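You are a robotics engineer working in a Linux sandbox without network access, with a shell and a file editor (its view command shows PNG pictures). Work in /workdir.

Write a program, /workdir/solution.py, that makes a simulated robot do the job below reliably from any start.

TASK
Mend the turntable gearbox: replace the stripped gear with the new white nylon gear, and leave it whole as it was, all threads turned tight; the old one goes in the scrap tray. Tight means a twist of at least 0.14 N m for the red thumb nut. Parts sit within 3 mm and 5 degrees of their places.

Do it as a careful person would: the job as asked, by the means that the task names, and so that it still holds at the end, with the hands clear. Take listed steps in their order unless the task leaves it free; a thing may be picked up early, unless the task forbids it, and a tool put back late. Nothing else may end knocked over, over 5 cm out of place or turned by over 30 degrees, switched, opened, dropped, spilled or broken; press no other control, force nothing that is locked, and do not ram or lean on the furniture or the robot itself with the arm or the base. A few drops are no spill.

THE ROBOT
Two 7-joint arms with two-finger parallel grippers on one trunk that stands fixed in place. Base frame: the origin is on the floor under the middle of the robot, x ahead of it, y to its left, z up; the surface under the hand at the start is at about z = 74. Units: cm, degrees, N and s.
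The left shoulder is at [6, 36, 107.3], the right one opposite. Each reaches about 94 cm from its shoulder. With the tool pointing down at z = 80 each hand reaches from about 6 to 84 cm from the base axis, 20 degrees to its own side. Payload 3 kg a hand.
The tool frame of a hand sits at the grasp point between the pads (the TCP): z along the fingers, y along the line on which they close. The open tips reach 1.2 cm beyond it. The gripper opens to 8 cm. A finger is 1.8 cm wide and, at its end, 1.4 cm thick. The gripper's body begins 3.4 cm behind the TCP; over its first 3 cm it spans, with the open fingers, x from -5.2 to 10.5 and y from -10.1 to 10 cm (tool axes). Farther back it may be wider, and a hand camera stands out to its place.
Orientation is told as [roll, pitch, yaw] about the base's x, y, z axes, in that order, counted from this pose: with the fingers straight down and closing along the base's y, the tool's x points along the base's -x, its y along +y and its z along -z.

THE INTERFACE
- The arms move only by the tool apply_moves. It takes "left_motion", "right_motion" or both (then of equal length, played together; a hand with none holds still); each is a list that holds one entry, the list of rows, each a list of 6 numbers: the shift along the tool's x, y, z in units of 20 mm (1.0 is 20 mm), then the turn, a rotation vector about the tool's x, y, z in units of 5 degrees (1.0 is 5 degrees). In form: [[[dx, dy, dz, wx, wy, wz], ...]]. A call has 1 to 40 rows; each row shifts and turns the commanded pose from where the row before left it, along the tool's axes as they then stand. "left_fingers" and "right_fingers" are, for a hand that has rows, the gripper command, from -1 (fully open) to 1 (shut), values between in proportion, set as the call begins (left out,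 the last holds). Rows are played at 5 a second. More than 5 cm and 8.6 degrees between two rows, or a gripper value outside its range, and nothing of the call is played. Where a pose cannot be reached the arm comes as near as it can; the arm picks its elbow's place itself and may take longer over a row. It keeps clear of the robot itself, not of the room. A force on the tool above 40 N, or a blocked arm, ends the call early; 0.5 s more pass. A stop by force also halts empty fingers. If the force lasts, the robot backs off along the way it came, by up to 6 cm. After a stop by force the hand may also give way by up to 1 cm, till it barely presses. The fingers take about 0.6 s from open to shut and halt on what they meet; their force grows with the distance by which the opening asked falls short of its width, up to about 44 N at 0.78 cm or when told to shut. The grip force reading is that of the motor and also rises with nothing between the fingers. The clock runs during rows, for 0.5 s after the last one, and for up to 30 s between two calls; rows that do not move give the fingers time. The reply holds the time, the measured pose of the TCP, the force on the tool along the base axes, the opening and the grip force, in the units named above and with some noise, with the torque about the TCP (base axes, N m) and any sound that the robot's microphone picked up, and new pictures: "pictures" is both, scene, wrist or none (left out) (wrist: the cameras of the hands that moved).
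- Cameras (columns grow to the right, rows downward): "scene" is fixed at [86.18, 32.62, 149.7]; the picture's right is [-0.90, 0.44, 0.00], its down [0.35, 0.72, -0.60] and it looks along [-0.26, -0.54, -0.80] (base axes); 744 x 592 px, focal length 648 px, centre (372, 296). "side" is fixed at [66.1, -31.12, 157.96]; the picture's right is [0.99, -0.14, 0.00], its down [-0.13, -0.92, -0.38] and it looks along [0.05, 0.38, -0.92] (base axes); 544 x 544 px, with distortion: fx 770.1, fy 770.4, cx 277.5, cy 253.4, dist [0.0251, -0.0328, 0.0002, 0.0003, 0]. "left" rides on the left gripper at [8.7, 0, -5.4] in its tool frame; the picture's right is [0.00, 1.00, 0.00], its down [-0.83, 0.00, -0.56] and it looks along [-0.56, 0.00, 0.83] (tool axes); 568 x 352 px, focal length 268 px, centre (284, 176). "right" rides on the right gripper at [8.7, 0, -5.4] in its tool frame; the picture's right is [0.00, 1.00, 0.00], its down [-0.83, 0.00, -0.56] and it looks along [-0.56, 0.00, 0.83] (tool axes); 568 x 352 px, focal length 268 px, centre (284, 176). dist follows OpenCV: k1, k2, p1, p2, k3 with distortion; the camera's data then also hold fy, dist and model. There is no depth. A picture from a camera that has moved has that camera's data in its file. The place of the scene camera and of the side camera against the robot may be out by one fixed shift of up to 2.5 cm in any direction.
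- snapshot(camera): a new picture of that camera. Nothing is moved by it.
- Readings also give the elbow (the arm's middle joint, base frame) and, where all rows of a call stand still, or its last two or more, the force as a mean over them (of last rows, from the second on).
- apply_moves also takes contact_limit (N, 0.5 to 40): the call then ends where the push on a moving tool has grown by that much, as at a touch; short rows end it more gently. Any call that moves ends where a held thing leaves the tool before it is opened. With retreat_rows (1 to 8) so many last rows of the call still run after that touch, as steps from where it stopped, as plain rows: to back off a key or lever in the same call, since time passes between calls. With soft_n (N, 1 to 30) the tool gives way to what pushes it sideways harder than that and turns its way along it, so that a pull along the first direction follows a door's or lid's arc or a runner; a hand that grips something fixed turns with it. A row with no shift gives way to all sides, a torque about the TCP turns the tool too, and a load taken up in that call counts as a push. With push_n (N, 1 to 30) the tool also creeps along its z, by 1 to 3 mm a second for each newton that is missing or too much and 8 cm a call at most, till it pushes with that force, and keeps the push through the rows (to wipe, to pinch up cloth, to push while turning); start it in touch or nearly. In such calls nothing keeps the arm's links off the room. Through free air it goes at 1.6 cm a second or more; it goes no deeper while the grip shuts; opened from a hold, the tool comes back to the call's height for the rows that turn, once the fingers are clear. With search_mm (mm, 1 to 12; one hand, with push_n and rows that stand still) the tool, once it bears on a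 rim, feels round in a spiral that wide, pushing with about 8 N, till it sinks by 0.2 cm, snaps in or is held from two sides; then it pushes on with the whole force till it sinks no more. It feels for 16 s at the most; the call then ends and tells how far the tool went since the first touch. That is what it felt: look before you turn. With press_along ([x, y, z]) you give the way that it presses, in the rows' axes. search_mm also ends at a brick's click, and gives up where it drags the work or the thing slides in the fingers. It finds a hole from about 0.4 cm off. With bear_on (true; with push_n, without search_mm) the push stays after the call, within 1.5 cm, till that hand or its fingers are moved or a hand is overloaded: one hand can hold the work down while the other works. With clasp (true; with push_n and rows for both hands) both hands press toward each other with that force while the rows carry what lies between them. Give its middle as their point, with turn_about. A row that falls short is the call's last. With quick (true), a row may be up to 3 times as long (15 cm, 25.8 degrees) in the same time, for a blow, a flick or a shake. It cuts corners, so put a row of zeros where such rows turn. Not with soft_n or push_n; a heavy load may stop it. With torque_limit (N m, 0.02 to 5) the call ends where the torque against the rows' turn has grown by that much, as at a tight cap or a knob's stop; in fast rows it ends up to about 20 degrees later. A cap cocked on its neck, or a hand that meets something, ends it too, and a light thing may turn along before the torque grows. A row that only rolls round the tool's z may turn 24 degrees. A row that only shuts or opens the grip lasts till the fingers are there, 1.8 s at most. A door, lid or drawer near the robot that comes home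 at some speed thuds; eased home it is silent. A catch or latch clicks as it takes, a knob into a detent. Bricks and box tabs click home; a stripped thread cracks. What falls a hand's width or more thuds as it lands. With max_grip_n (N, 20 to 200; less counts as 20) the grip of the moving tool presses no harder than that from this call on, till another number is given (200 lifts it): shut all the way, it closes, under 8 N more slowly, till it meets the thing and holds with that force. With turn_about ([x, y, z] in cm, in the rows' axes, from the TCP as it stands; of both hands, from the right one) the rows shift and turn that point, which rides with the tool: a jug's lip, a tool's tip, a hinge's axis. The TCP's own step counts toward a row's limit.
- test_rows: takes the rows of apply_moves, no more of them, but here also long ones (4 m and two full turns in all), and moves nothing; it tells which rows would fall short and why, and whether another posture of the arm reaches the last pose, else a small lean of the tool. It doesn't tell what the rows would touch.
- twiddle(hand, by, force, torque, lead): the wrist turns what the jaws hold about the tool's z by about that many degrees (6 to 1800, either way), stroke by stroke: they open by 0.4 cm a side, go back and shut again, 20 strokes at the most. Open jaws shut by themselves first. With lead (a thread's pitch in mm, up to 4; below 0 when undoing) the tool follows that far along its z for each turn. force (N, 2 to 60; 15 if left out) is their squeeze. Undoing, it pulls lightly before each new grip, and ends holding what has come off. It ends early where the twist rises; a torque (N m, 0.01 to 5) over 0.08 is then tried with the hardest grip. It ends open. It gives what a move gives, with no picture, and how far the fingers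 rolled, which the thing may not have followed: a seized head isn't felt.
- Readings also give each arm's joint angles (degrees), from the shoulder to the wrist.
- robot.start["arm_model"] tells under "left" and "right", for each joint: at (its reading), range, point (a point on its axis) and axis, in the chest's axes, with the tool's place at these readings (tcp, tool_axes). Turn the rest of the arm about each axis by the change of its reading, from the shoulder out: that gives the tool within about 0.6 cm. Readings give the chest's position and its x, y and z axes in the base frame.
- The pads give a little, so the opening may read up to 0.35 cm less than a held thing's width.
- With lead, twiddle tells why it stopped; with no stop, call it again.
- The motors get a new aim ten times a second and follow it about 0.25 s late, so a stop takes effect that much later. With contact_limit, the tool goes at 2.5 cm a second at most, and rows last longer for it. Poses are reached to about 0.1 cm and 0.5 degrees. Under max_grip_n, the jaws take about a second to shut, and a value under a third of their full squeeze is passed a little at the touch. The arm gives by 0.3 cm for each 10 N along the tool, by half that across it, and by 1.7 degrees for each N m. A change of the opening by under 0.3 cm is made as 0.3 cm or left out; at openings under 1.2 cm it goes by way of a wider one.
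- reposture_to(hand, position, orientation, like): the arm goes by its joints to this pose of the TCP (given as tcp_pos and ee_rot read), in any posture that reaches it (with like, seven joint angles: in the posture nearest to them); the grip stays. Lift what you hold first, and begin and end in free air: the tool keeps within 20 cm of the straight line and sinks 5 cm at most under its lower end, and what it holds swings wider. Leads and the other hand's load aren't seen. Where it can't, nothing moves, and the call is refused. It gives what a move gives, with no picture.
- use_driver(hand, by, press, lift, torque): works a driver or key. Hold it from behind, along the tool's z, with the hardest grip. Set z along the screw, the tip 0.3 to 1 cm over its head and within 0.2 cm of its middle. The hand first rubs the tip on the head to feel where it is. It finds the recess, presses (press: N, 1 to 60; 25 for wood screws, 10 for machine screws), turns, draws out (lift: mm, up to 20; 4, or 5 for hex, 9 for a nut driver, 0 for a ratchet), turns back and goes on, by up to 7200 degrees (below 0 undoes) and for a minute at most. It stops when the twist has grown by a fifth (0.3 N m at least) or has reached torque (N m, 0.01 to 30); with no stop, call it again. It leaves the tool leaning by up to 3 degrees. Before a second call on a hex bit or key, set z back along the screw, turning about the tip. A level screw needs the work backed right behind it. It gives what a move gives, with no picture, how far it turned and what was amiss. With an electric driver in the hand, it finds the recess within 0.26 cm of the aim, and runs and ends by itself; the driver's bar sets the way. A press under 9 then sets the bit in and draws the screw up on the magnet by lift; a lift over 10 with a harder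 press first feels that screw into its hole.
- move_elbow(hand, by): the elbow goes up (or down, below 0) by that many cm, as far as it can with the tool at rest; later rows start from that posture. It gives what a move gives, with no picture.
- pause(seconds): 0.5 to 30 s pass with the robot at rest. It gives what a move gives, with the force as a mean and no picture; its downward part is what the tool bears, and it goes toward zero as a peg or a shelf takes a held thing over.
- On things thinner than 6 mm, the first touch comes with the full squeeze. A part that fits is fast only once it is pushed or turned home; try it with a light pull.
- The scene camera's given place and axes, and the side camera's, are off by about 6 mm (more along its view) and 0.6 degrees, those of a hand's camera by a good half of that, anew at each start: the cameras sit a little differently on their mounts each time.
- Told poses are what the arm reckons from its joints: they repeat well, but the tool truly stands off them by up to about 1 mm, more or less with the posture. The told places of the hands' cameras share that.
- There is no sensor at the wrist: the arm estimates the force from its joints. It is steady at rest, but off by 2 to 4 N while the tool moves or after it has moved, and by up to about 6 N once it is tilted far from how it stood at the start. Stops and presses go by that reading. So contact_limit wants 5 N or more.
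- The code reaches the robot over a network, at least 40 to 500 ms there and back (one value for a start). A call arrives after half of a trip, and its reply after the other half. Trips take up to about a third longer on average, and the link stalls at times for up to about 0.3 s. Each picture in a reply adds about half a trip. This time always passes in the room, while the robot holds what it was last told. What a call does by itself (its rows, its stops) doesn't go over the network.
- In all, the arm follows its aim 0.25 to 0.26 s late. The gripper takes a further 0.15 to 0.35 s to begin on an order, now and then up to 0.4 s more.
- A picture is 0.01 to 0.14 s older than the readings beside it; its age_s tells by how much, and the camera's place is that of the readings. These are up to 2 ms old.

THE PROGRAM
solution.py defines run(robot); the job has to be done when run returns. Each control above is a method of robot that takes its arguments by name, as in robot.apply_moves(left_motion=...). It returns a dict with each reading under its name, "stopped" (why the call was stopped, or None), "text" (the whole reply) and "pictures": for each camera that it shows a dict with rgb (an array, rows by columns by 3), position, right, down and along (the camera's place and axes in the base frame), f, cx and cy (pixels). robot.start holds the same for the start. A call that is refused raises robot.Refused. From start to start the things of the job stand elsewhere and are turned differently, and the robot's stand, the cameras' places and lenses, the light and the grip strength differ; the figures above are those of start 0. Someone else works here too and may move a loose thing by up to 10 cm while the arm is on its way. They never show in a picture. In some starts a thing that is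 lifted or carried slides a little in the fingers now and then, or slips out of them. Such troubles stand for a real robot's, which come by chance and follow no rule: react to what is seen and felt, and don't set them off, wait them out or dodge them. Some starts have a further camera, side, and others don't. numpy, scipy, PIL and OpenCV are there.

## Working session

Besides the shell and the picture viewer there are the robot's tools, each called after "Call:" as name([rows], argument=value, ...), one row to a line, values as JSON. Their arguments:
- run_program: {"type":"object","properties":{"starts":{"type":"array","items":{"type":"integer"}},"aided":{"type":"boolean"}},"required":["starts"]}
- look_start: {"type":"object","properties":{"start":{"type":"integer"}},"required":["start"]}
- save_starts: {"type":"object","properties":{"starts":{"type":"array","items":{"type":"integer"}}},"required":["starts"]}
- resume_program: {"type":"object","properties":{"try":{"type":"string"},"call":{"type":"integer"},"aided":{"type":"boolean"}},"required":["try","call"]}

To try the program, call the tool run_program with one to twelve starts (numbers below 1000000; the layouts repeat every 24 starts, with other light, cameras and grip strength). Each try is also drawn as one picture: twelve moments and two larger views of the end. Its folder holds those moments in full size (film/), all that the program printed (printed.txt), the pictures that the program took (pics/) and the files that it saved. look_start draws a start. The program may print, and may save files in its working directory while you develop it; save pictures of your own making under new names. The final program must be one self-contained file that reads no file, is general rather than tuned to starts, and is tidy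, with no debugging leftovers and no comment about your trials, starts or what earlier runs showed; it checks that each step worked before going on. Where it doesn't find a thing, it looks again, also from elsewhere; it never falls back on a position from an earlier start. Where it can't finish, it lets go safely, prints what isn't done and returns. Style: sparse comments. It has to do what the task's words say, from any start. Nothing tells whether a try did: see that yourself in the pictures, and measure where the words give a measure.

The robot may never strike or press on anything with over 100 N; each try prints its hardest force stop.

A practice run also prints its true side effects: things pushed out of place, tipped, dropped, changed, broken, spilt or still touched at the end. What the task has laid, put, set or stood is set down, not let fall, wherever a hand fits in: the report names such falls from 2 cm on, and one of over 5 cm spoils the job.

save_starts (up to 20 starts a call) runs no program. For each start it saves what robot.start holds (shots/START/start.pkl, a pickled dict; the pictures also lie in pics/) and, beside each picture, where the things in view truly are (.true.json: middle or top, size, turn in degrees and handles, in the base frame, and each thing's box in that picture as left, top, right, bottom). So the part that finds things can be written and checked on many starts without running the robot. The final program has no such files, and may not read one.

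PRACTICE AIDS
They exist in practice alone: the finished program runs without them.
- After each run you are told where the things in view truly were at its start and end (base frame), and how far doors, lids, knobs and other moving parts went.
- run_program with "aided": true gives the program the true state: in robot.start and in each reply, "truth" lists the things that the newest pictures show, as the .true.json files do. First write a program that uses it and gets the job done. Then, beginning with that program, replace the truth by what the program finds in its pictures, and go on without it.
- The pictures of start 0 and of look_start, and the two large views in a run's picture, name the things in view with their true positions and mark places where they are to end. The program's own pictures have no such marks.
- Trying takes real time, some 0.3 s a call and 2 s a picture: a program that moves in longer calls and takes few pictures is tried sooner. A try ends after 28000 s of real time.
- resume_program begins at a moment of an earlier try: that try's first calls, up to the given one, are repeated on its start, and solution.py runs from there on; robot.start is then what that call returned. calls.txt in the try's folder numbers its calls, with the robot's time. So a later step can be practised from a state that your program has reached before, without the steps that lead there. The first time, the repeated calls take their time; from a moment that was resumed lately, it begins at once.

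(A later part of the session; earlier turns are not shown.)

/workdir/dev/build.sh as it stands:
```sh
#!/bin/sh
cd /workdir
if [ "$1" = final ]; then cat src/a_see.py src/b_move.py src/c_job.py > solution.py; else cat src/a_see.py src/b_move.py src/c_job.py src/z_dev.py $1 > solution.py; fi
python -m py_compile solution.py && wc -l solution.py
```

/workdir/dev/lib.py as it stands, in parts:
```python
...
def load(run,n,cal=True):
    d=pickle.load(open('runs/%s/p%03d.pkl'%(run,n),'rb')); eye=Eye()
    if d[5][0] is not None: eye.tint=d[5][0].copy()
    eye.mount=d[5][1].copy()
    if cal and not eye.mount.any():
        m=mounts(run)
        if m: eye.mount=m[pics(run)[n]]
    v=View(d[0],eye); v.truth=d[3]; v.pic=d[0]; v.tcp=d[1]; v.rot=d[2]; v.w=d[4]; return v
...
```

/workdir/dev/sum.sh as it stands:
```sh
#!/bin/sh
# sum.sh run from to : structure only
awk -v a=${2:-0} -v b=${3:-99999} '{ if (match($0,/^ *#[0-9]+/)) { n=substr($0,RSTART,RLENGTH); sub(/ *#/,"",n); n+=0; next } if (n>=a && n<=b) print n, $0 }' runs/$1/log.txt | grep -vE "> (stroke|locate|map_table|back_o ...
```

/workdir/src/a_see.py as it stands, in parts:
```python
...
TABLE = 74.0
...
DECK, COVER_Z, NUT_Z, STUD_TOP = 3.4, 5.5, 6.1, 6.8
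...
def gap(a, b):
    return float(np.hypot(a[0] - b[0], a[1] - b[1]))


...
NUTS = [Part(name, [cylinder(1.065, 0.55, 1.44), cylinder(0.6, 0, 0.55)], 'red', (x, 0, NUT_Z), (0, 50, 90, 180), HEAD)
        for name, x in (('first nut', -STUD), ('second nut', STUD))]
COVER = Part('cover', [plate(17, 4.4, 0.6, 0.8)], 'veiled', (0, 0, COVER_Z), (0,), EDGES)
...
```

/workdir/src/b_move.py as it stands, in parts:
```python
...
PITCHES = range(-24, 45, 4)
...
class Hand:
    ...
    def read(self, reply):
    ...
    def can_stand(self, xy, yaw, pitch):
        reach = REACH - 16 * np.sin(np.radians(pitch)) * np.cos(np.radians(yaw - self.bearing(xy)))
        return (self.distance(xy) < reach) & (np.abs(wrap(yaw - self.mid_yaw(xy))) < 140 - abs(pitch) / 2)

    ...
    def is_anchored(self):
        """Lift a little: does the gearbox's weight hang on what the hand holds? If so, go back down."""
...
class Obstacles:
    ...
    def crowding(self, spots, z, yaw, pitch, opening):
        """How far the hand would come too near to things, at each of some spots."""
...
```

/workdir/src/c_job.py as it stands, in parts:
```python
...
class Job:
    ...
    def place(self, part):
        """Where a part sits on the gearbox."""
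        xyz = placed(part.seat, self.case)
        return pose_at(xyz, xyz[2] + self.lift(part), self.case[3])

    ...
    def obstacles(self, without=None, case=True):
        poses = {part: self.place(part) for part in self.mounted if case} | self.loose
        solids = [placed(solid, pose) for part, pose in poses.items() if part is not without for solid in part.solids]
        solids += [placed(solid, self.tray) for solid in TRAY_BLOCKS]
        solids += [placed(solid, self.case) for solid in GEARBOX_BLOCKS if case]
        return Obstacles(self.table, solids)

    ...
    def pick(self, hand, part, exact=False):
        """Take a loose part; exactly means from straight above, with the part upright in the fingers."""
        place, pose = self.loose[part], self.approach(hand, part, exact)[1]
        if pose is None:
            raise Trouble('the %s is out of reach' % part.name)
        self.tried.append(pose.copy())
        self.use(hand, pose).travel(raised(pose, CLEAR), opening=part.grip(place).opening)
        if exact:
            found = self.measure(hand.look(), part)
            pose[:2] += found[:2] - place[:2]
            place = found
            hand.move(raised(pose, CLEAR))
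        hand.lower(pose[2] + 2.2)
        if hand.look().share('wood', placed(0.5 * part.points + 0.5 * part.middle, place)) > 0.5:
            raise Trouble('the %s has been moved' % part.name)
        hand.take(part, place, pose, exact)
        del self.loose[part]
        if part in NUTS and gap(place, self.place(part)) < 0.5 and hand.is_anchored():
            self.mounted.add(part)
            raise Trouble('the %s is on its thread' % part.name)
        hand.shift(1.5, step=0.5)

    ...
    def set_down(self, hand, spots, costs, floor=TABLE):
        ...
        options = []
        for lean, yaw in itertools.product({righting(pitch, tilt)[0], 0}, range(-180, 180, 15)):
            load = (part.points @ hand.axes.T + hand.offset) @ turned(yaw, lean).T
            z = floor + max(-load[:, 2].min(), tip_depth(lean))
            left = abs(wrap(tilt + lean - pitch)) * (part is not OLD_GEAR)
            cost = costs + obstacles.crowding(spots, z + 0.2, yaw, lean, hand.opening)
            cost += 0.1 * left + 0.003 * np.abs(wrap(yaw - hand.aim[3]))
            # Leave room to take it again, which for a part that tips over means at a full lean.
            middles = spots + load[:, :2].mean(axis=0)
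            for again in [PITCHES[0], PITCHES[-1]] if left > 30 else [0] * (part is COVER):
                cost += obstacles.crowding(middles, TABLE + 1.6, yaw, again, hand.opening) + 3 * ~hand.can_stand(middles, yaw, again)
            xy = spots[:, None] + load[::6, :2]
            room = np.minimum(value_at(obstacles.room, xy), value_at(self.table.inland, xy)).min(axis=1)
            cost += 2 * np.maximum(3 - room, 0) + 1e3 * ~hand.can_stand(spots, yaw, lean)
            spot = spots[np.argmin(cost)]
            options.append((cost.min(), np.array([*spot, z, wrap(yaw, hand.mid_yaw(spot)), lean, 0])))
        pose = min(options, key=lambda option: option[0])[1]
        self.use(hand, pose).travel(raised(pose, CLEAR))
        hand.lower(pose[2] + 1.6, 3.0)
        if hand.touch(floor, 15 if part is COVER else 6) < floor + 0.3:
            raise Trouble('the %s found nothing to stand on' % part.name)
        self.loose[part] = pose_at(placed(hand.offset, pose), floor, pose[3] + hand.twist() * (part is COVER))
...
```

```bash
cd /workdir && python - <<'EOF'
def sub(path, old, new, n=1):
    s = open(path).read()
    assert s.count(old) == n, (path, old, s.count(old))
    open(path, 'w').write(s.replace(old, new))
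sub('src/c_job.py', '''            middles = spots + load[:, :2].mean(axis=0)
            for again in [PITCHES[0], PITCHES[-1]] if left > 30 else [0] * (part is COVER):
                cost += obstacles.crowding(middles, TABLE + 1.6, yaw, again, hand.opening) + 3 * ~hand.can_stand(middles, yaw, again)
            xy = spots[:, None] + load[::6, :2]
''', '''            middle = load[:, :2].mean(axis=0)
            for again in [PITCHES[0], PITCHES[-1]] if left > 30 else [0] * (part is COVER):
                cost += obstacles.crowding(spots + middle, TABLE + 1.6, yaw, again, hand.opening)
                cost += 3 * ~hand.can_stand(spots + middle, yaw, again)
            xy = spots[:, None] + np.vstack([middle + k * (load[::8, :2] - middle) for k in (0.1, 0.4, 0.7, 1)])
''')
sub('src/c_job.py', '''            cost += 2 * np.maximum(3 - room, 0) + 1e3''', '''            cost += 2 * np.maximum(3 - room, 0) + 20 * (room < 1) + 1e3''')
EOF
for s in 47 49 50 51 52 54; do echo "== $s"; grep -B7 -A3 search_mm runs/042_start$s/log.txt | grep -E "seat|HELD|contact_limit=6|search" | sed -E 's/^ +//; s/\[[-0-9., ]+\] F/F/; s/contact_limit=6.00//; s/ w [0-9.]+ [0-9.]+//; s/ (white|cover|case|nut)\(.*//' | cut -c1-150; done
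```

```text
== 47
#370 PIC 65 right HELD nylon [ 0.02 -0.07 -1.1 ] tilt 0
#372 752 r  [66.01, 3.65, 81.93] F [-0.9, -0.4, 1.8]  stopped in row 13 (right hand): the force on the tool changed by as much as was asked; the comma
#373 754 r  [66.01, 3.65, 81.92] F [-1.0, -0.5, 2.0]  stopped in row 4 (right hand): the force on the tool changed by as much as was asked; the comman
#374 758 r  [65.94, 3.64, 79.52] F [-0.5, -0.3, 2.2] push_n=8.00 search_mm=5.00 the right tool went since the first touch: [-0.06, -0.03, -2.37] | sto
#375 759 r  [65.94, 3.64, 79.52] F [-0.4, 0.1, 1.3]  stopped in row 4 (right hand): the force on the tool changed by as much as was asked; the command
== 49
#390 678 r  [66.32, -5.72, 82.3] F [-0.2, 1.4, -1.1]  stopped in row 11 (right hand): the force on the tool changed by as much as was asked; the comma
#391 680 r  [66.31, -5.72, 82.29] F [-0.5, 1.7, -1.0]  stopped in row 4 (right hand): the force on the tool changed by as much as was asked; the comma
#392 683 r  [66.26, -5.75, 79.94] F [0.9, 0.1, -0.4] push_n=8.00 search_mm=5.00 the right tool went since the first touch: [-0.04, -0.01, -2.35] | sto
#393 685 r  [66.26, -5.75, 79.94] F [0.9, -0.3, -0.5]  stopped in row 4 (right hand): the force on the tool changed by as much as was asked; the comma
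== 50
#376 PIC 65 right HELD nylon [-0.16  0.04 -1.27] tilt 1
#379 669 r  [66.89, -2.45, 82.01] F [-0.2, 0.4, 2.2]  stopped in row 14 (right hand): the force on the tool changed by as much as was asked; the comma
#380 670 r  [66.88, -2.46, 82.0] F [-0.2, 0.2, 2.4]  stopped in row 4 (right hand): the force on the tool changed by as much as was asked; the command
#381 674 r  [66.77, -2.51, 79.64] F [-0.6, -0.5, 4.1] push_n=8.00 search_mm=5.00 the right tool went since the first touch: [-0.08, -0.05, -2.36] | st
#382 675 r  [66.78, -2.5, 79.64] F [-0.6, -0.5, 3.5]  stopped in row 4 (right hand): the force on the tool changed by as much as was asked; the comman
== 51
#373 PIC 65 right HELD nylon [ 0.04 -0.02 -1.17] tilt 0
#375 790 r  [63.98, 3.14, 82.01] F [-0.6, 1.3, 2.8]  stopped in row 13 (right hand): the force on the tool changed by as much as was asked; the comman
#376 792 r  [63.97, 3.13, 82.0] F [-1.2, 1.0, 2.2]  stopped in row 4 (right hand): the force on the tool changed by as much as was asked; the commande
#377 797 r  [63.93, 3.08, 79.6] F [-1.6, -1.3, 2.7] push_n=8.00 search_mm=5.00 the right tool went since the first touch: [-0.07, -0.05, -2.39] | stop
#378 799 r  [63.93, 3.09, 79.6] F [-1.0, -0.9, 2.2]  stopped in row 4 (right hand): the force on the tool changed by as much as was asked; the command
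== 52
#455 796 r  [69.42, 5.48, 81.95] F [-0.1, -0.3, 0.6]  stopped in row 13 (right hand): the force on the tool changed by as much as was asked; the comma
#456 798 r  [69.43, 5.46, 81.97] F [0.4, 0.0, 0.4]  stopped in row 5 (right hand): the force on the tool changed by as much as was asked; the commande
#457 802 r  [69.41, 5.49, 79.56] F [0.5, -1.4, -0.3] push_n=8.00 search_mm=5.00 the right tool went since the first touch: [-0.03, 0.06, -2.38] | stop
#458 803 r  [69.41, 5.49, 79.56] F [0.4, -1.4, -0.2]  stopped in row 4 (right hand): the force on the tool changed by as much as was asked; the comman
== 54
#397 PIC 65 right HELD nylon [ 0.2   0.02 -1.2 ] tilt 1
#401 725 r  [69.48, 8.01, 81.94] F [0.1, 2.3, -1.5]  stopped in row 15 (right hand): the force on the tool changed by as much as was asked; the comman
#402 726 r  [69.49, 7.97, 81.97] F [0.0, 2.2, -0.6]  stopped in row 3 (right hand): the force on the tool changed by as much as was asked; the command
#403 730 r  [69.46, 8.0, 79.58] F [-0.5, 1.9, -0.2] push_n=8.00 search_mm=5.00 the right tool went since the first touch: [-0.04, 0.0, -2.37] | stoppe
#404 731 r  [69.46, 8.0, 79.58] F [-0.1, 1.5, -0.1]  stopped in row 4 (right hand): the force on the tool changed by as much as was asked; the command
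```

```bash
cd /workdir && python - <<'EOF'
def sub(path, old, new, n=1):
    s = open(path).read()
    assert s.count(old) == n, (path, old, s.count(old))
    open(path, 'w').write(s.replace(old, new))
sub('src/c_job.py', '''if part in NUTS and gap(place, self.place(part)) < 0.5 and hand.is_anchored():''', '''if part in NUTS and place[2] > TABLE + COVER_Z and hand.is_anchored():''')
EOF
OMP_NUM_THREADS=1 timeout 500 python dev/t40.py 100 042_start48 042_start51 042_start52 | cut -c1-170; rm -rf dev/src_v3; cp -r src dev/src_v3; dev/build.sh
```

```text
start48 t nut t50@71,3 ok n0=4 4s: [16 c0.0] r37>50@61,6 [28 c0.0] r0>0@62,6
start48 cover t0@55,-16 ok n0=4 0s: 
start48  gear t180@72,11 ok n0=4 7s: [44 c0.0] l112>130@59,7 [36 c0.0] l70>90@58,7 [44 c0.0] l21>0@61,7
start51 t nut t50@76,15 ok n0=4 3s: [32 c23.0] l39>50@55,21 [-8 c0.0] l0>0@63,-10
start51 cover t0@55,9 ok n0=4 1s: [0 c0.0] r0>0@61,-22
start51  gear t180@67,13 ok n0=4 6s: [8 c19.9] l171>180@58,-20 [-24 c0.0] r112>130@57,-22 [-4 c0.0] r82>90@57,-22 [8 c0.0] r54>0@58,-18
start52 t nut t50@65,22 ok n0=4 2s: [8 c0.2] l18>0@65,24
start52 cover t0@77,19 ok n0=4 1s: [8 c2.8] l8>0@77,17
start52  gear t130@63,0 ok n0=4 3s: [16 c0.0] l101>130@61,-7 [-12 c0.0] l73>90@61,-9 [-12 c0.0] l34>0@61,-7
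1534 solution.py
```

Call:
run_program(starts=[55,56,57,58,59,60,61,62], aided=true)

```text
start 55: the program ran to its end; ended at 4021 s after 2100 calls; force stops 0; side effects: none; picture: runs/043_start55/film.png
truly, at the start (base frame, cm): gearbox case middle [74.2, -6.3, 77.4], turned -1.0 degrees; brass gear middle [71.1, -8.1, 78.4], turned -1.0 degrees; white nylon gear middle [76.1, 4.4, 75.0], turned -5.0 degrees; black gear middle [77.8, -8.2, 78.4], turned -1.0 degrees; gearbox cover middle [74.1, -8.1, 79.8], turned -1.0 degrees; red thumb nut middle [66.9, -8.0, 80.9], turned -1.0 degrees; red thumb nut middle [81.3, -8.3, 80.9], turned -1.0 degrees; stripped gear middle [74.4, -8.1, 78.4], turned -1.0 degrees; scrap tray top [72.2, -22.1, 74.4], turned -85.0 degrees; orange t-shirt middle [76.5, -41.5, 76.6], its own corners (two of the hem, then the upper outer ends) [[77.9, -31.6, 74.2], [70.8, -46.6, 74.2], [73.5, -47.6, 75.6], [82.7, -36.9, 74.1]], the middle of its top edge [74.1, -53.8, 74.8], 20% lying open; scrap tray middle [72.2, -22.1, 75.4], turned -85.0 degrees; blue t-shirt middle [74.5, 23.4, 76.6], its own corners (two of the hem, then the upper outer ends) [[65.7, 28.1, 74.2], [77.3, 16.3, 74.2], [79.2, 18.5, 75.6], [72.3, 30.8, 74.1]], the middle of its top edge [85.2, 17.0, 74.8], 20% lying open
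truly, at the end (base frame, cm): gearbox case middle [70.5, -5.1, 77.4], turned -1.0 degrees; brass gear middle [67.5, -6.9, 78.4], turned -1.0 degrees; white nylon gear middle [62.1, 7.5, 75.0], turned 68.0 degrees; black gear middle [74.1, -7.0, 78.4], turned -1.0 degrees; gearbox cover middle [70.5, -6.9, 79.8], turned -1.0 degrees; red thumb nut middle [63.4, -20.2, 74.8], turned -10.0 degrees; red thumb nut middle [80.7, -19.0, 74.8], turned -38.0 degrees; stripped gear middle [70.7, -6.9, 78.4], turned -1.0 degrees; scrap tray top [72.2, -22.1, 74.4], turned -85.0 degrees; folded teal t-shirt middle [73.4, 48.1, 77.1], turned -89.0 degrees; scrap tray middle [72.2, -22.1, 75.4], turned -85.0 degrees; blue t-shirt middle [74.5, 23.4, 76.6], its own corners (two of the hem, then the upper outer ends) [[65.7, 28.1, 74.2], [77.3, 16.3, 74.2], [79.2, 18.5, 75.6], [72.3, 30.8, 74.1]], the middle of its top edge [85.2, 17.0, 74.8], 20% lying open; orange t-shirt middle [76.5, -41.5, 76.6], its own corners (two of the hem, then the upper outer ends) [[77.9, -31.6, 74.2], [70.8, -46.6, 74.2], [73.5, -47.6, 75.6], [82.7, -36.9, 74.1]], the middle of its top edge [74.1, -53.8, 74.8], 20% lying open; folded teal t-shirt middle [73.7, 47.3, 75.0], turned -91.0 degrees
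T#557 bring: the new gear cannot be set ready
T#867 bring: the new gear cannot be set ready
T#1173 bring: the new gear cannot be set ready
T#1484 bring: the new gear cannot be set ready
Stopped because the new gear cannot be set ready. Not done: fetch the new gear, take the cover off, put the stripped gear in the tray, fit the new gear, put the cover on, put the first nut on tight, put the second nut on tight, put the gearbox back in its place.

start 56: the program ran to its end; ended at 1412 s after 710 calls; force stops 0; side effects: none; picture: runs/043_start56/film.png
truly, at the start (base frame, cm): gearbox case middle [74.8, 2.1, 77.4], turned -8.0 degrees; brass gear middle [71.5, 0.7, 78.4], turned -8.0 degrees; white nylon gear middle [76.2, 16.4, 75.0], turned -16.0 degrees; black gear middle [78.2, -0.3, 78.4], turned -8.0 degrees; gearbox cover middle [74.5, 0.3, 79.8], turned -8.0 degrees; red thumb nut middle [67.4, 1.3, 80.9], turned -8.0 degrees; red thumb nut middle [81.6, -0.8, 80.9], turned -8.0 degrees; stripped gear middle [74.8, 0.2, 78.4], turned -8.0 degrees; scrap tray top [69.2, -14.0, 74.4], turned -122.0 degrees; scrap tray middle [69.2, -14.0, 75.4], turned -122.0 degrees; orange t-shirt middle [76.5, -31.5, 76.6], its own corners (two of the hem, then the upper outer ends) [[77.9, -21.6, 74.2], [70.8, -36.6, 74.2], [73.5, -37.6, 75.6], [82.7, -26.9, 74.1]], the middle of its top edge [74.1, -43.8, 74.8], 20% lying open; blue t-shirt middle [74.5, 33.4, 76.6], its own corners (two of the hem, then the upper outer ends) [[65.7, 38.1, 74.2], [77.3, 26.3, 74.2], [79.2, 28.5, 75.6], [72.3, 40.8, 74.1]], the middle of its top edge [85.2, 27.0, 74.8], 20% lying open
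truly, at the end (base frame, cm): gearbox case middle [74.9, 2.1, 77.4], turned -9.0 degrees; brass gear middle [71.6, 0.8, 78.4], turned -9.0 degrees; white nylon gear middle [74.9, 0.3, 78.4], turned -99.0 degrees; black gear middle [78.3, -0.2, 78.4], turned -9.0 degrees; gearbox cover middle [74.6, 0.3, 79.8], turned -9.0 degrees; red thumb nut middle [67.5, 1.4, 80.9], turned -105.0 degrees; red thumb nut middle [81.7, -0.8, 80.9], turned -24.0 degrees; stripped gear middle [69.5, -14.0, 75.4], turned -15.0 degrees; scrap tray top [69.2, -14.0, 74.4], turned -122.0 degrees; blue t-shirt middle [74.5, 33.4, 76.6], its own corners (two of the hem, then the upper outer ends) [[65.7, 38.1, 74.2], [77.3, 26.3, 74.2], [79.2, 28.5, 75.6], [72.3, 40.8, 74.1]], the middle of its top edge [85.2, 27.0, 74.8], 20% lying open; orange t-shirt middle [76.5, -31.5, 76.6], its own corners (two of the hem, then the upper outer ends) [[77.9, -21.6, 74.2], [70.8, -36.6, 74.2], [73.5, -37.6, 75.6], [82.7, -26.9, 74.1]], the middle of its top edge [74.1, -43.8, 74.8], 20% lying open; scrap tray middle [69.2, -14.0, 75.4], turned -122.0 degrees; folded teal t-shirt middle [73.4, 58.1, 77.1], turned -89.0 degrees; folded teal t-shirt middle [73.7, 57.3, 75.0], turned -91.0 degrees
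T#296 pick: the new gear has been moved

start 57: the program ran to its end; ended at 1304 s after 653 calls; force stops 0; side effects: none; picture: runs/043_start57/film.png
truly, at the start (base frame, cm): gearbox case middle [64.3, -3.7, 77.4], turned 21.0 degrees; brass gear middle [62.1, -6.5, 78.4], turned 21.0 degrees; white nylon gear middle [77.8, 13.9, 75.0], turned 25.0 degrees; black gear middle [68.4, -4.1, 78.4], turned 21.0 degrees; gearbox cover middle [64.9, -5.4, 79.8], turned 21.0 degrees; red thumb nut middle [58.2, -8.0, 80.9], turned 21.0 degrees; red thumb nut middle [71.6, -2.8, 80.9], turned 21.0 degrees; stripped gear middle [65.2, -5.3, 78.4], turned 21.0 degrees; scrap tray top [69.0, -22.2, 74.4], turned -96.0 degrees; blue t-shirt middle [74.5, 28.4, 76.6], its own corners (two of the hem, then the upper outer ends) [[65.7, 33.1, 74.2], [77.3, 21.3, 74.2], [79.2, 23.5, 75.6], [72.3, 35.8, 74.1]], the middle of its top edge [85.2, 22.0, 74.8], 20% lying open; scrap tray middle [69.0, -22.2, 75.4], turned -96.0 degrees; orange t-shirt middle [76.5, -36.5, 76.6], its own corners (two of the hem, then the upper outer ends) [[77.9, -26.6, 74.2], [70.8, -41.6, 74.2], [73.5, -42.6, 75.6], [82.7, -31.9, 74.1]], the middle of its top edge [74.1, -48.8, 74.8], 20% lying open; rack jaw middle [88.5, 7.5, 76.5], turned 165.0 degrees
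truly, at the end (base frame, cm): gearbox case middle [64.2, -3.7, 77.4], turned 21.0 degrees; brass gear middle [62.1, -6.4, 78.4], turned 22.0 degrees; white nylon gear middle [65.1, -5.2, 78.4], turned 1.0 degrees; black gear middle [68.3, -4.0, 78.4], turned 21.0 degrees; gearbox cover middle [64.9, -5.4, 79.8], turned 21.0 degrees; red thumb nut middle [58.2, -8.0, 80.9], turned -13.0 degrees; red thumb nut middle [71.6, -2.8, 80.9], turned -91.0 degrees; stripped gear middle [68.9, -22.0, 75.4], turned -60.0 degrees; scrap tray top [69.0, -22.2, 74.4], turned -96.0 degrees; scrap tray middle [69.0, -22.2, 75.4], turned -96.0 degrees; blue t-shirt middle [74.5, 28.4, 76.6], its own corners (two of the hem, then the upper outer ends) [[65.7, 33.1, 74.2], [77.3, 21.3, 74.2], [79.2, 23.5, 75.6], [72.3, 35.8, 74.1]], the middle of its top edge [85.2, 22.0, 74.8], 20% lying open; orange t-shirt middle [76.5, -36.5, 76.6], its own corners (two of the hem, then the upper outer ends) [[77.9, -26.6, 74.2], [70.8, -41.6, 74.2], [73.5, -42.6, 75.6], [82.7, -31.9, 74.1]], the middle of its top edge [74.1, -48.8, 74.8], 20% lying open; folded teal t-shirt middle [73.4, 53.1, 77.1], turned -89.0 degrees; folded teal t-shirt middle [73.7, 52.3, 75.0], turned -91.0 degrees

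start 58: the program ran to its end; ended at 1470 s after 791 calls; force stops 0; side effects: none; picture: runs/043_start58/film.png
truly, at the start (base frame, cm): gearbox case middle [74.3, -4.9, 77.4], turned 0.0 degrees; brass gear middle [71.3, -6.7, 78.4], turned 0.0 degrees; white nylon gear middle [81.1, 8.6, 75.0], turned 1.0 degrees; black gear middle [78.0, -6.7, 78.4], turned 0.0 degrees; gearbox cover middle [74.3, -6.7, 79.8], turned 0.0 degrees; red thumb nut middle [67.1, -6.7, 80.9], turned 0.0 degrees; red thumb nut middle [81.5, -6.7, 80.9], turned 0.0 degrees; stripped gear middle [74.6, -6.7, 78.4], turned 0.0 degrees; scrap tray top [75.3, -18.1, 74.4], turned -96.0 degrees; blue t-shirt middle [79.5, 28.4, 76.6], its own corners (two of the hem, then the upper outer ends) [[70.7, 33.1, 74.2], [82.3, 21.3, 74.2], [84.2, 23.5, 75.6], [77.3, 35.8, 74.1]], the middle of its top edge [90.2, 22.0, 74.8], 20% lying open; scrap tray middle [75.3, -18.1, 75.4], turned -96.0 degrees; orange t-shirt middle [81.5, -36.5, 76.6], its own corners (two of the hem, then the upper outer ends) [[82.9, -26.6, 74.2], [75.8, -41.6, 74.2], [78.5, -42.6, 75.6], [87.7, -31.9, 74.1]], the middle of its top edge [79.1, -48.8, 74.8], 20% lying open
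truly, at the end (base frame, cm): gearbox case middle [74.3, -4.9, 77.4], turned 0.0 degrees; brass gear middle [71.3, -6.7, 78.4], turned 0.0 degrees; white nylon gear middle [74.6, -6.7, 78.4], turned -40.0 degrees; black gear middle [78.0, -6.6, 78.4], turned 1.0 degrees; gearbox cover middle [74.4, -6.7, 79.8], turned 0.0 degrees; red thumb nut middle [67.1, -6.7, 80.9], turned 155.0 degrees; red thumb nut middle [81.5, -6.6, 80.9], turned -6.0 degrees; stripped gear middle [75.2, -18.2, 75.4], turned -15.0 degrees; scrap tray top [75.3, -18.1, 74.4], turned -96.0 degrees; blue t-shirt middle [79.5, 28.4, 76.6], its own corners (two of the hem, then the upper outer ends) [[70.7, 33.1, 74.2], [82.3, 21.3, 74.2], [84.2, 23.5, 75.6], [77.3, 35.8, 74.1]], the middle of its top edge [90.2, 22.0, 74.8], 20% lying open; scrap tray middle [75.3, -18.1, 75.4], turned -96.0 degrees; orange t-shirt middle [81.5, -36.5, 76.6], its own corners (two of the hem, then the upper outer ends) [[82.9, -26.6, 74.2], [75.8, -41.6, 74.2], [78.5, -42.6, 75.6], [87.7, -31.9, 74.1]], the middle of its top edge [79.1, -48.8, 74.8], 20% lying open; folded teal t-shirt middle [78.4, 53.1, 77.1], turned -89.0 degrees; folded teal t-shirt middle [78.7, 52.3, 75.0], turned -91.0 degrees
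T#412 pick: the new gear has been moved
T#459 set_down: the new gear slipped out of the left hand

start 59: the program ran to its end; ended at 1431 s after 687 calls; force stops 0; side effects: none; picture: runs/043_start59/film.png
truly, at the start (base frame, cm): gearbox case middle [72.6, -8.9, 77.4], turned 34.0 degrees; brass gear middle [71.1, -12.1, 78.4], turned 34.0 degrees; white nylon gear middle [79.4, 5.0, 75.0], turned -14.0 degrees; black gear middle [76.7, -8.3, 78.4], turned 34.0 degrees; gearbox cover middle [73.6, -10.4, 79.8], turned 34.0 degrees; red thumb nut middle [67.6, -14.4, 80.9], turned 34.0 degrees; red thumb nut middle [79.6, -6.4, 80.9], turned 34.0 degrees; stripped gear middle [73.9, -10.2, 78.4], turned 34.0 degrees; scrap tray top [74.1, -28.5, 74.4], turned -88.0 degrees; blue t-shirt middle [79.5, 23.4, 76.6], its own corners (two of the hem, then the upper outer ends) [[70.7, 28.1, 74.2], [82.3, 16.3, 74.2], [84.2, 18.5, 75.6], [77.3, 30.8, 74.1]], the middle of its top edge [90.2, 17.0, 74.8], 20% lying open; scrap tray middle [74.1, -28.5, 75.4], turned -88.0 degrees
truly, at the end (base frame, cm): gearbox case middle [72.7, -8.9, 77.4], turned 33.0 degrees; brass gear middle [71.2, -12.0, 78.4], turned 34.0 degrees; white nylon gear middle [73.9, -10.2, 78.4], turned -26.0 degrees; black gear middle [76.7, -8.3, 78.4], turned 34.0 degrees; gearbox cover middle [73.7, -10.4, 79.8], turned 33.0 degrees; red thumb nut middle [67.7, -14.3, 80.9], turned -95.0 degrees; red thumb nut middle [79.7, -6.4, 80.9], turned 20.0 degrees; stripped gear middle [73.9, -28.3, 75.4], turned -60.0 degrees; scrap tray top [74.1, -28.5, 74.4], turned -88.0 degrees; scrap tray middle [74.1, -28.5, 75.4], turned -88.0 degrees; folded teal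 t-shirt middle [78.4, 48.1, 77.1], turned -89.0 degrees; blue t-shirt middle [79.5, 23.4, 76.6], its own corners (two of the hem, then the upper outer ends) [[70.7, 28.1, 74.2], [82.3, 16.3, 74.2], [84.2, 18.5, 75.6], [77.3, 30.8, 74.1]], the middle of its top edge [90.2, 17.0, 74.8], 20% lying open; orange t-shirt middle [81.5, -41.5, 76.6], its own corners (two of the hem, then the upper outer ends) [[82.9, -31.6, 74.2], [75.8, -46.6, 74.2], [78.5, -47.6, 75.6], [87.7, -36.9, 74.1]], the middle of its top edge [79.1, -53.8, 74.8], 20% lying open; folded teal t-shirt middle [78.7, 47.3, 75.0], turned -91.0 degrees

start 60: the program ran to its end; ended at 1224 s after 668 calls; force stops 0; side effects: none; picture: runs/043_start60/film.png
truly, at the start (base frame, cm): gearbox case middle [76.1, 5.8, 77.4], turned 18.0 degrees; brass gear middle [73.8, 3.1, 78.4], turned 18.0 degrees; white nylon gear middle [73.8, 19.2, 75.0], turned -24.0 degrees; black gear middle [80.1, 5.2, 78.4], turned 18.0 degrees; gearbox cover middle [76.6, 4.1, 79.8], turned 18.0 degrees; red thumb nut middle [69.8, 1.8, 80.9], turned 18.0 degrees; red thumb nut middle [83.5, 6.3, 80.9], turned 18.0 degrees; stripped gear middle [76.9, 4.2, 78.4], turned 18.0 degrees; scrap tray top [74.3, -9.6, 74.4], turned -95.0 degrees; orange t-shirt middle [76.5, -26.5, 76.6], its own corners (two of the hem, then the upper outer ends) [[77.9, -16.6, 74.2], [70.8, -31.6, 74.2], [73.5, -32.6, 75.6], [82.7, -21.9, 74.1]], the middle of its top edge [74.1, -38.8, 74.8], 20% lying open; scrap tray middle [74.3, -9.6, 75.4], turned -95.0 degrees; blue t-shirt middle [74.5, 38.4, 76.6], its own corners (two of the hem, then the upper outer ends) [[65.7, 43.1, 74.2], [77.3, 31.3, 74.2],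 [79.2, 33.5, 75.6], [72.3, 45.8, 74.1]], the middle of its top edge [85.2, 32.0, 74.8], 20% lying open
truly, at the end (base frame, cm): gearbox case middle [76.1, 5.8, 77.4], turned 18.0 degrees; brass gear middle [73.8, 3.2, 78.4], turned 18.0 degrees; white nylon gear middle [76.9, 4.2, 78.4], turned -63.0 degrees; black gear middle [80.1, 5.2, 78.4], turned 18.0 degrees; gearbox cover middle [76.7, 4.1, 79.8], turned 18.0 degrees; red thumb nut middle [69.8, 1.9, 80.9], turned -23.0 degrees; red thumb nut middle [83.5, 6.3, 80.9], turned -2.0 degrees; stripped gear middle [74.1, -9.6, 75.4], turned -60.0 degrees; scrap tray top [74.3, -9.6, 74.4], turned -95.0 degrees; blue t-shirt middle [74.5, 38.4, 76.6], its own corners (two of the hem, then the upper outer ends) [[65.7, 43.1, 74.2], [77.3, 31.3, 74.2], [79.2, 33.5, 75.6], [72.3, 45.8, 74.1]], the middle of its top edge [85.2, 32.0, 74.8], 20% lying open; orange t-shirt middle [76.5, -26.5, 76.6], its own corners (two of the hem, then the upper outer ends) [[77.9, -16.6, 74.2], [70.8, -31.6, 74.2], [73.5, -32.6, 75.6], [82.7, -21.9, 74.1]], the middle of its top edge [74.1, -38.8, 74.8], 20% lying open; scrap tray middle [74.3, -9.6, 75.4], turned -95.0 degrees; folded teal t-shirt middle [73.4, 63.1, 77.1], turned -89.0 degrees; folded teal t-shirt middle [73.7, 62.3, 75.0], turned -91.0 degrees

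start 61: the program ran to its end; ended at 1286 s after 635 calls; force stops 0; side effects: none; picture: runs/043_start61/film.png
truly, at the start (base frame, cm): gearbox case middle [67.0, 10.6, 77.4], turned 6.0 degrees; brass gear middle [64.2, 8.5, 78.4], turned 6.0 degrees; white nylon gear middle [79.1, 22.2, 75.0], turned -2.0 degrees; black gear middle [70.9, 9.2, 78.4], turned 6.0 degrees; gearbox cover middle [67.2, 8.8, 79.8], turned 6.0 degrees; red thumb nut middle [60.1, 8.1, 80.9], turned 6.0 degrees; red thumb nut middle [74.4, 9.5, 80.9], turned 6.0 degrees; stripped gear middle [67.5, 8.9, 78.4], turned 6.0 degrees; scrap tray top [77.8, -5.0, 74.4], turned 41.0 degrees; orange t-shirt middle [76.5, -26.5, 76.6], its own corners (two of the hem, then the upper outer ends) [[77.9, -16.6, 74.2], [70.8, -31.6, 74.2], [73.5, -32.6, 75.6], [82.7, -21.9, 74.1]], the middle of its top edge [74.1, -38.8, 74.8], 20% lying open; scrap tray middle [77.8, -5.0, 75.4], turned 41.0 degrees; blue t-shirt middle [74.5, 38.4, 76.6], its own corners (two of the hem, then the upper outer ends) [[65.7, 43.1, 74.2], [77.3, 31.3, 74.2], [79.2, 33.5, 75.6], [72.3, 45.8, 74.1]], the middle of its top edge [85.2, 32.0, 74.8], 20% lying open; rack jaw middle [88.5, 17.5, 76.5], turned 165.0 degrees
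truly, at the end (base frame, cm): gearbox case middle [66.9, 10.5, 77.4], turned 6.0 degrees; brass gear middle [64.1, 8.4, 78.4], turned 6.0 degrees; white nylon gear middle [67.4, 8.7, 78.4], turned -46.0 degrees; black gear middle [70.8, 9.1, 78.4], turned 6.0 degrees; gearbox cover middle [67.1, 8.7, 79.8], turned 6.0 degrees; red thumb nut middle [60.0, 7.9, 80.9], turned 13.0 degrees; red thumb nut middle [74.3, 9.5, 80.9], turned -77.0 degrees; stripped gear middle [77.9, -4.9, 75.4], turned 1.0 degrees; scrap tray top [77.8, -5.0, 74.4], turned 41.0 degrees; blue t-shirt middle [74.5, 38.4, 76.6], its own corners (two of the hem, then the upper outer ends) [[65.7, 43.1, 74.2], [77.3, 31.3, 74.2], [79.2, 33.5, 75.6], [72.3, 45.8, 74.1]], the middle of its top edge [85.2, 32.0, 74.8], 20% lying open; orange t-shirt middle [76.5, -26.5, 76.6], its own corners (two of the hem, then the upper outer ends) [[77.9, -16.6, 74.2], [70.8, -31.6, 74.2], [73.5, -32.6, 75.6], [82.7, -21.9, 74.1]], the middle of its top edge [74.1, -38.8, 74.8], 20% lying open; folded teal t-shirt middle [73.4, 63.1, 77.1], turned -89.0 degrees; folded teal t-shirt middle [73.7, 62.3, 75.0], turned -91.0 degrees

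start 62: the program ran to its end; ended at 1144 s after 620 calls; force stops 0; side effects: none; picture: runs/043_start62/film.png
truly, at the start (base frame, cm): gearbox case middle [66.9, 1.6, 77.4], turned -11.0 degrees; brass gear middle [63.6, 0.4, 78.4], turned -11.0 degrees; white nylon gear middle [78.4, 14.4, 75.0], turned -32.0 degrees; black gear middle [70.2, -0.9, 78.4], turned -11.0 degrees; gearbox cover middle [66.6, -0.2, 79.8], turned -11.0 degrees; red thumb nut middle [59.5, 1.2, 80.9], turned -11.0 degrees; red thumb nut middle [73.6, -1.5, 80.9], turned -11.0 degrees; stripped gear middle [66.9, -0.2, 78.4], turned -11.0 degrees; scrap tray top [72.1, -15.2, 74.4], turned -95.0 degrees; blue t-shirt middle [74.5, 33.4, 76.6], its own corners (two of the hem, then the upper outer ends) [[65.7, 38.1, 74.2], [77.3, 26.3, 74.2], [79.2, 28.5, 75.6], [72.3, 40.8, 74.1]], the middle of its top edge [85.2, 27.0, 74.8], 20% lying open; scrap tray middle [72.1, -15.2, 75.4], turned -95.0 degrees; orange t-shirt middle [76.5, -31.5, 76.6], its own corners (two of the hem, then the upper outer ends) [[77.9, -21.6, 74.2], [70.8, -36.6, 74.2], [73.5, -37.6, 75.6], [82.7, -26.9, 74.1]], the middle of its top edge [74.1, -43.8, 74.8], 20% lying open; folded teal t-shirt middle [73.4, 58.1, 77.1], turned -89.0 degrees; rack jaw middle [88.5, 12.5, 76.5], turned 165.0 degrees; folded teal t-shirt middle [73.7, 57.3, 75.0], turned -91.0 degrees
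truly, at the end (base frame, cm): gearbox case middle [66.8, 1.6, 77.4], turned -12.0 degrees; brass gear middle [63.5, 0.5, 78.4], turned -11.0 degrees; white nylon gear middle [66.7, -0.2, 78.4], turned -152.0 degrees; black gear middle [70.1, -0.8, 78.4], turned -12.0 degrees; gearbox cover middle [66.4, -0.1, 79.8], turned -12.0 degrees; red thumb nut middle [59.4, 1.3, 80.9], turned -161.0 degrees; red thumb nut middle [73.5, -1.6, 80.9], turned 65.0 degrees; stripped gear middle [71.9, -15.1, 75.4], turned -75.0 degrees; scrap tray top [72.1, -15.2, 74.4], turned -95.0 degrees; blue t-shirt middle [74.5, 33.4, 76.6], its own corners (two of the hem, then the upper outer ends) [[65.7, 38.1, 74.2], [77.3, 26.3, 74.2], [79.2, 28.5, 75.6], [72.3, 40.8, 74.1]], the middle of its top edge [85.2, 27.0, 74.8], 20% lying open; orange t-shirt middle [76.5, -31.5, 76.6], its own corners (two of the hem, then the upper outer ends) [[77.9, -21.6, 74.2], [70.8, -36.6, 74.2], [73.5, -37.6, 75.6], [82.7, -26.9, 74.1]], the middle of its top edge [74.1, -43.8, 74.8], 20% lying open; scrap tray middle [72.1, -15.2, 75.4], turned -95.0 degrees; folded teal t-shirt middle [73.4, 58.1, 77.1], turned -89.0 degrees; folded teal t-shirt middle [73.7, 57.3, 75.0], turned -91.0 degrees
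```

```bash
cd /workdir; wc -l src/*.py; cat dev/build.sh; dev/sum.sh 043_start55 230 330 200 | head -120
```

```text
  469 src/a_see.py
  304 src/b_move.py
  637 src/c_job.py
  124 src/z_dev.py
 1534 total
#!/bin/sh
cd /workdir
if [ "$1" = final ]; then cat src/a_see.py src/b_move.py src/c_job.py > solution.py; else cat src/a_see.py src/b_move.py src/c_job.py src/z_dev.py $1 > solution.py; fi
python -m py_compile solution.py && wc -l solution.py
251 > bring second nut right
251 > set_down right arr arr
261 > find second nut
261 > examine second nut [ 80.64 -19.01 74. 150. 0. 0. ]
274 score [ 80.69 -19.13 74. 155.87 0. 0. ] 0.92
274 < examine [ 80.69 -19.13 74. 155.87 0. 0. ] centre [ 80.69 -19.13 74.72]
274 approach left False inf None
274 approach right False 0.11 [ 80.69 -19.13 75.5 67.5 0. 0. ]
274 approach right True 0.11 [ 80.69 -19.13 75.5 67.5 0. 0. ]
274 < bring right 
274 > bring new gear right
274 > find new gear
274 > examine new gear [ 75.87 4.47 74. 131.69 0. 0. ]
287 score [ 75.97 4.27 74. 179.31 0. 0. ] 0.95
287 score [ 86.11 3.09 75.82 365.56 130. 0. ] 0.70
287 < examine [ 75.97 4.27 74. 179.31 0. 0. ] centre [75.97 4.27 75. ]
287 approach left False 0.45 [ 75.97 4.27 76.43 -97.5 20. 0. ]
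287 approach right False 2.56 [ 75.97 4.27 76.4 150. 16. 0. ]
287 approach right True inf None
287 > pick left new gear
287 approach left False 0.45 [ 75.97 4.27 76.43 -97.5 20. 0. ]
302 > set_down left arr arr
313 > find new gear
313 > examine new gear [ 62.47 8.8 74. -105. 0. 0. ]
327 score [ 62.38 8.78 74.3 -84.17 -0.74 0.74] 0.98
327 score [ 68.9 18.98 79.42 392.81 144.88 2.98] 0.59
327 score [ 85.9 2.86 75.82 425.24 130. 0. ] 0.49
327 < examine [ 62.38 8.78 74.3 -84.17 -0.74 0.74] centre [62.37 8.79 75.3 ]
327 approach left False 0.24 [62.36 8.8 76.47 20.84 0. 0. ]
327 approach right False 0.16 [62.36 8.8 76.47 35.84 0. 0. ]
327 > pick right new gear
327 approach right False 0.16 [62.36 8.8 76.47 35.84 0. 0. ]
```

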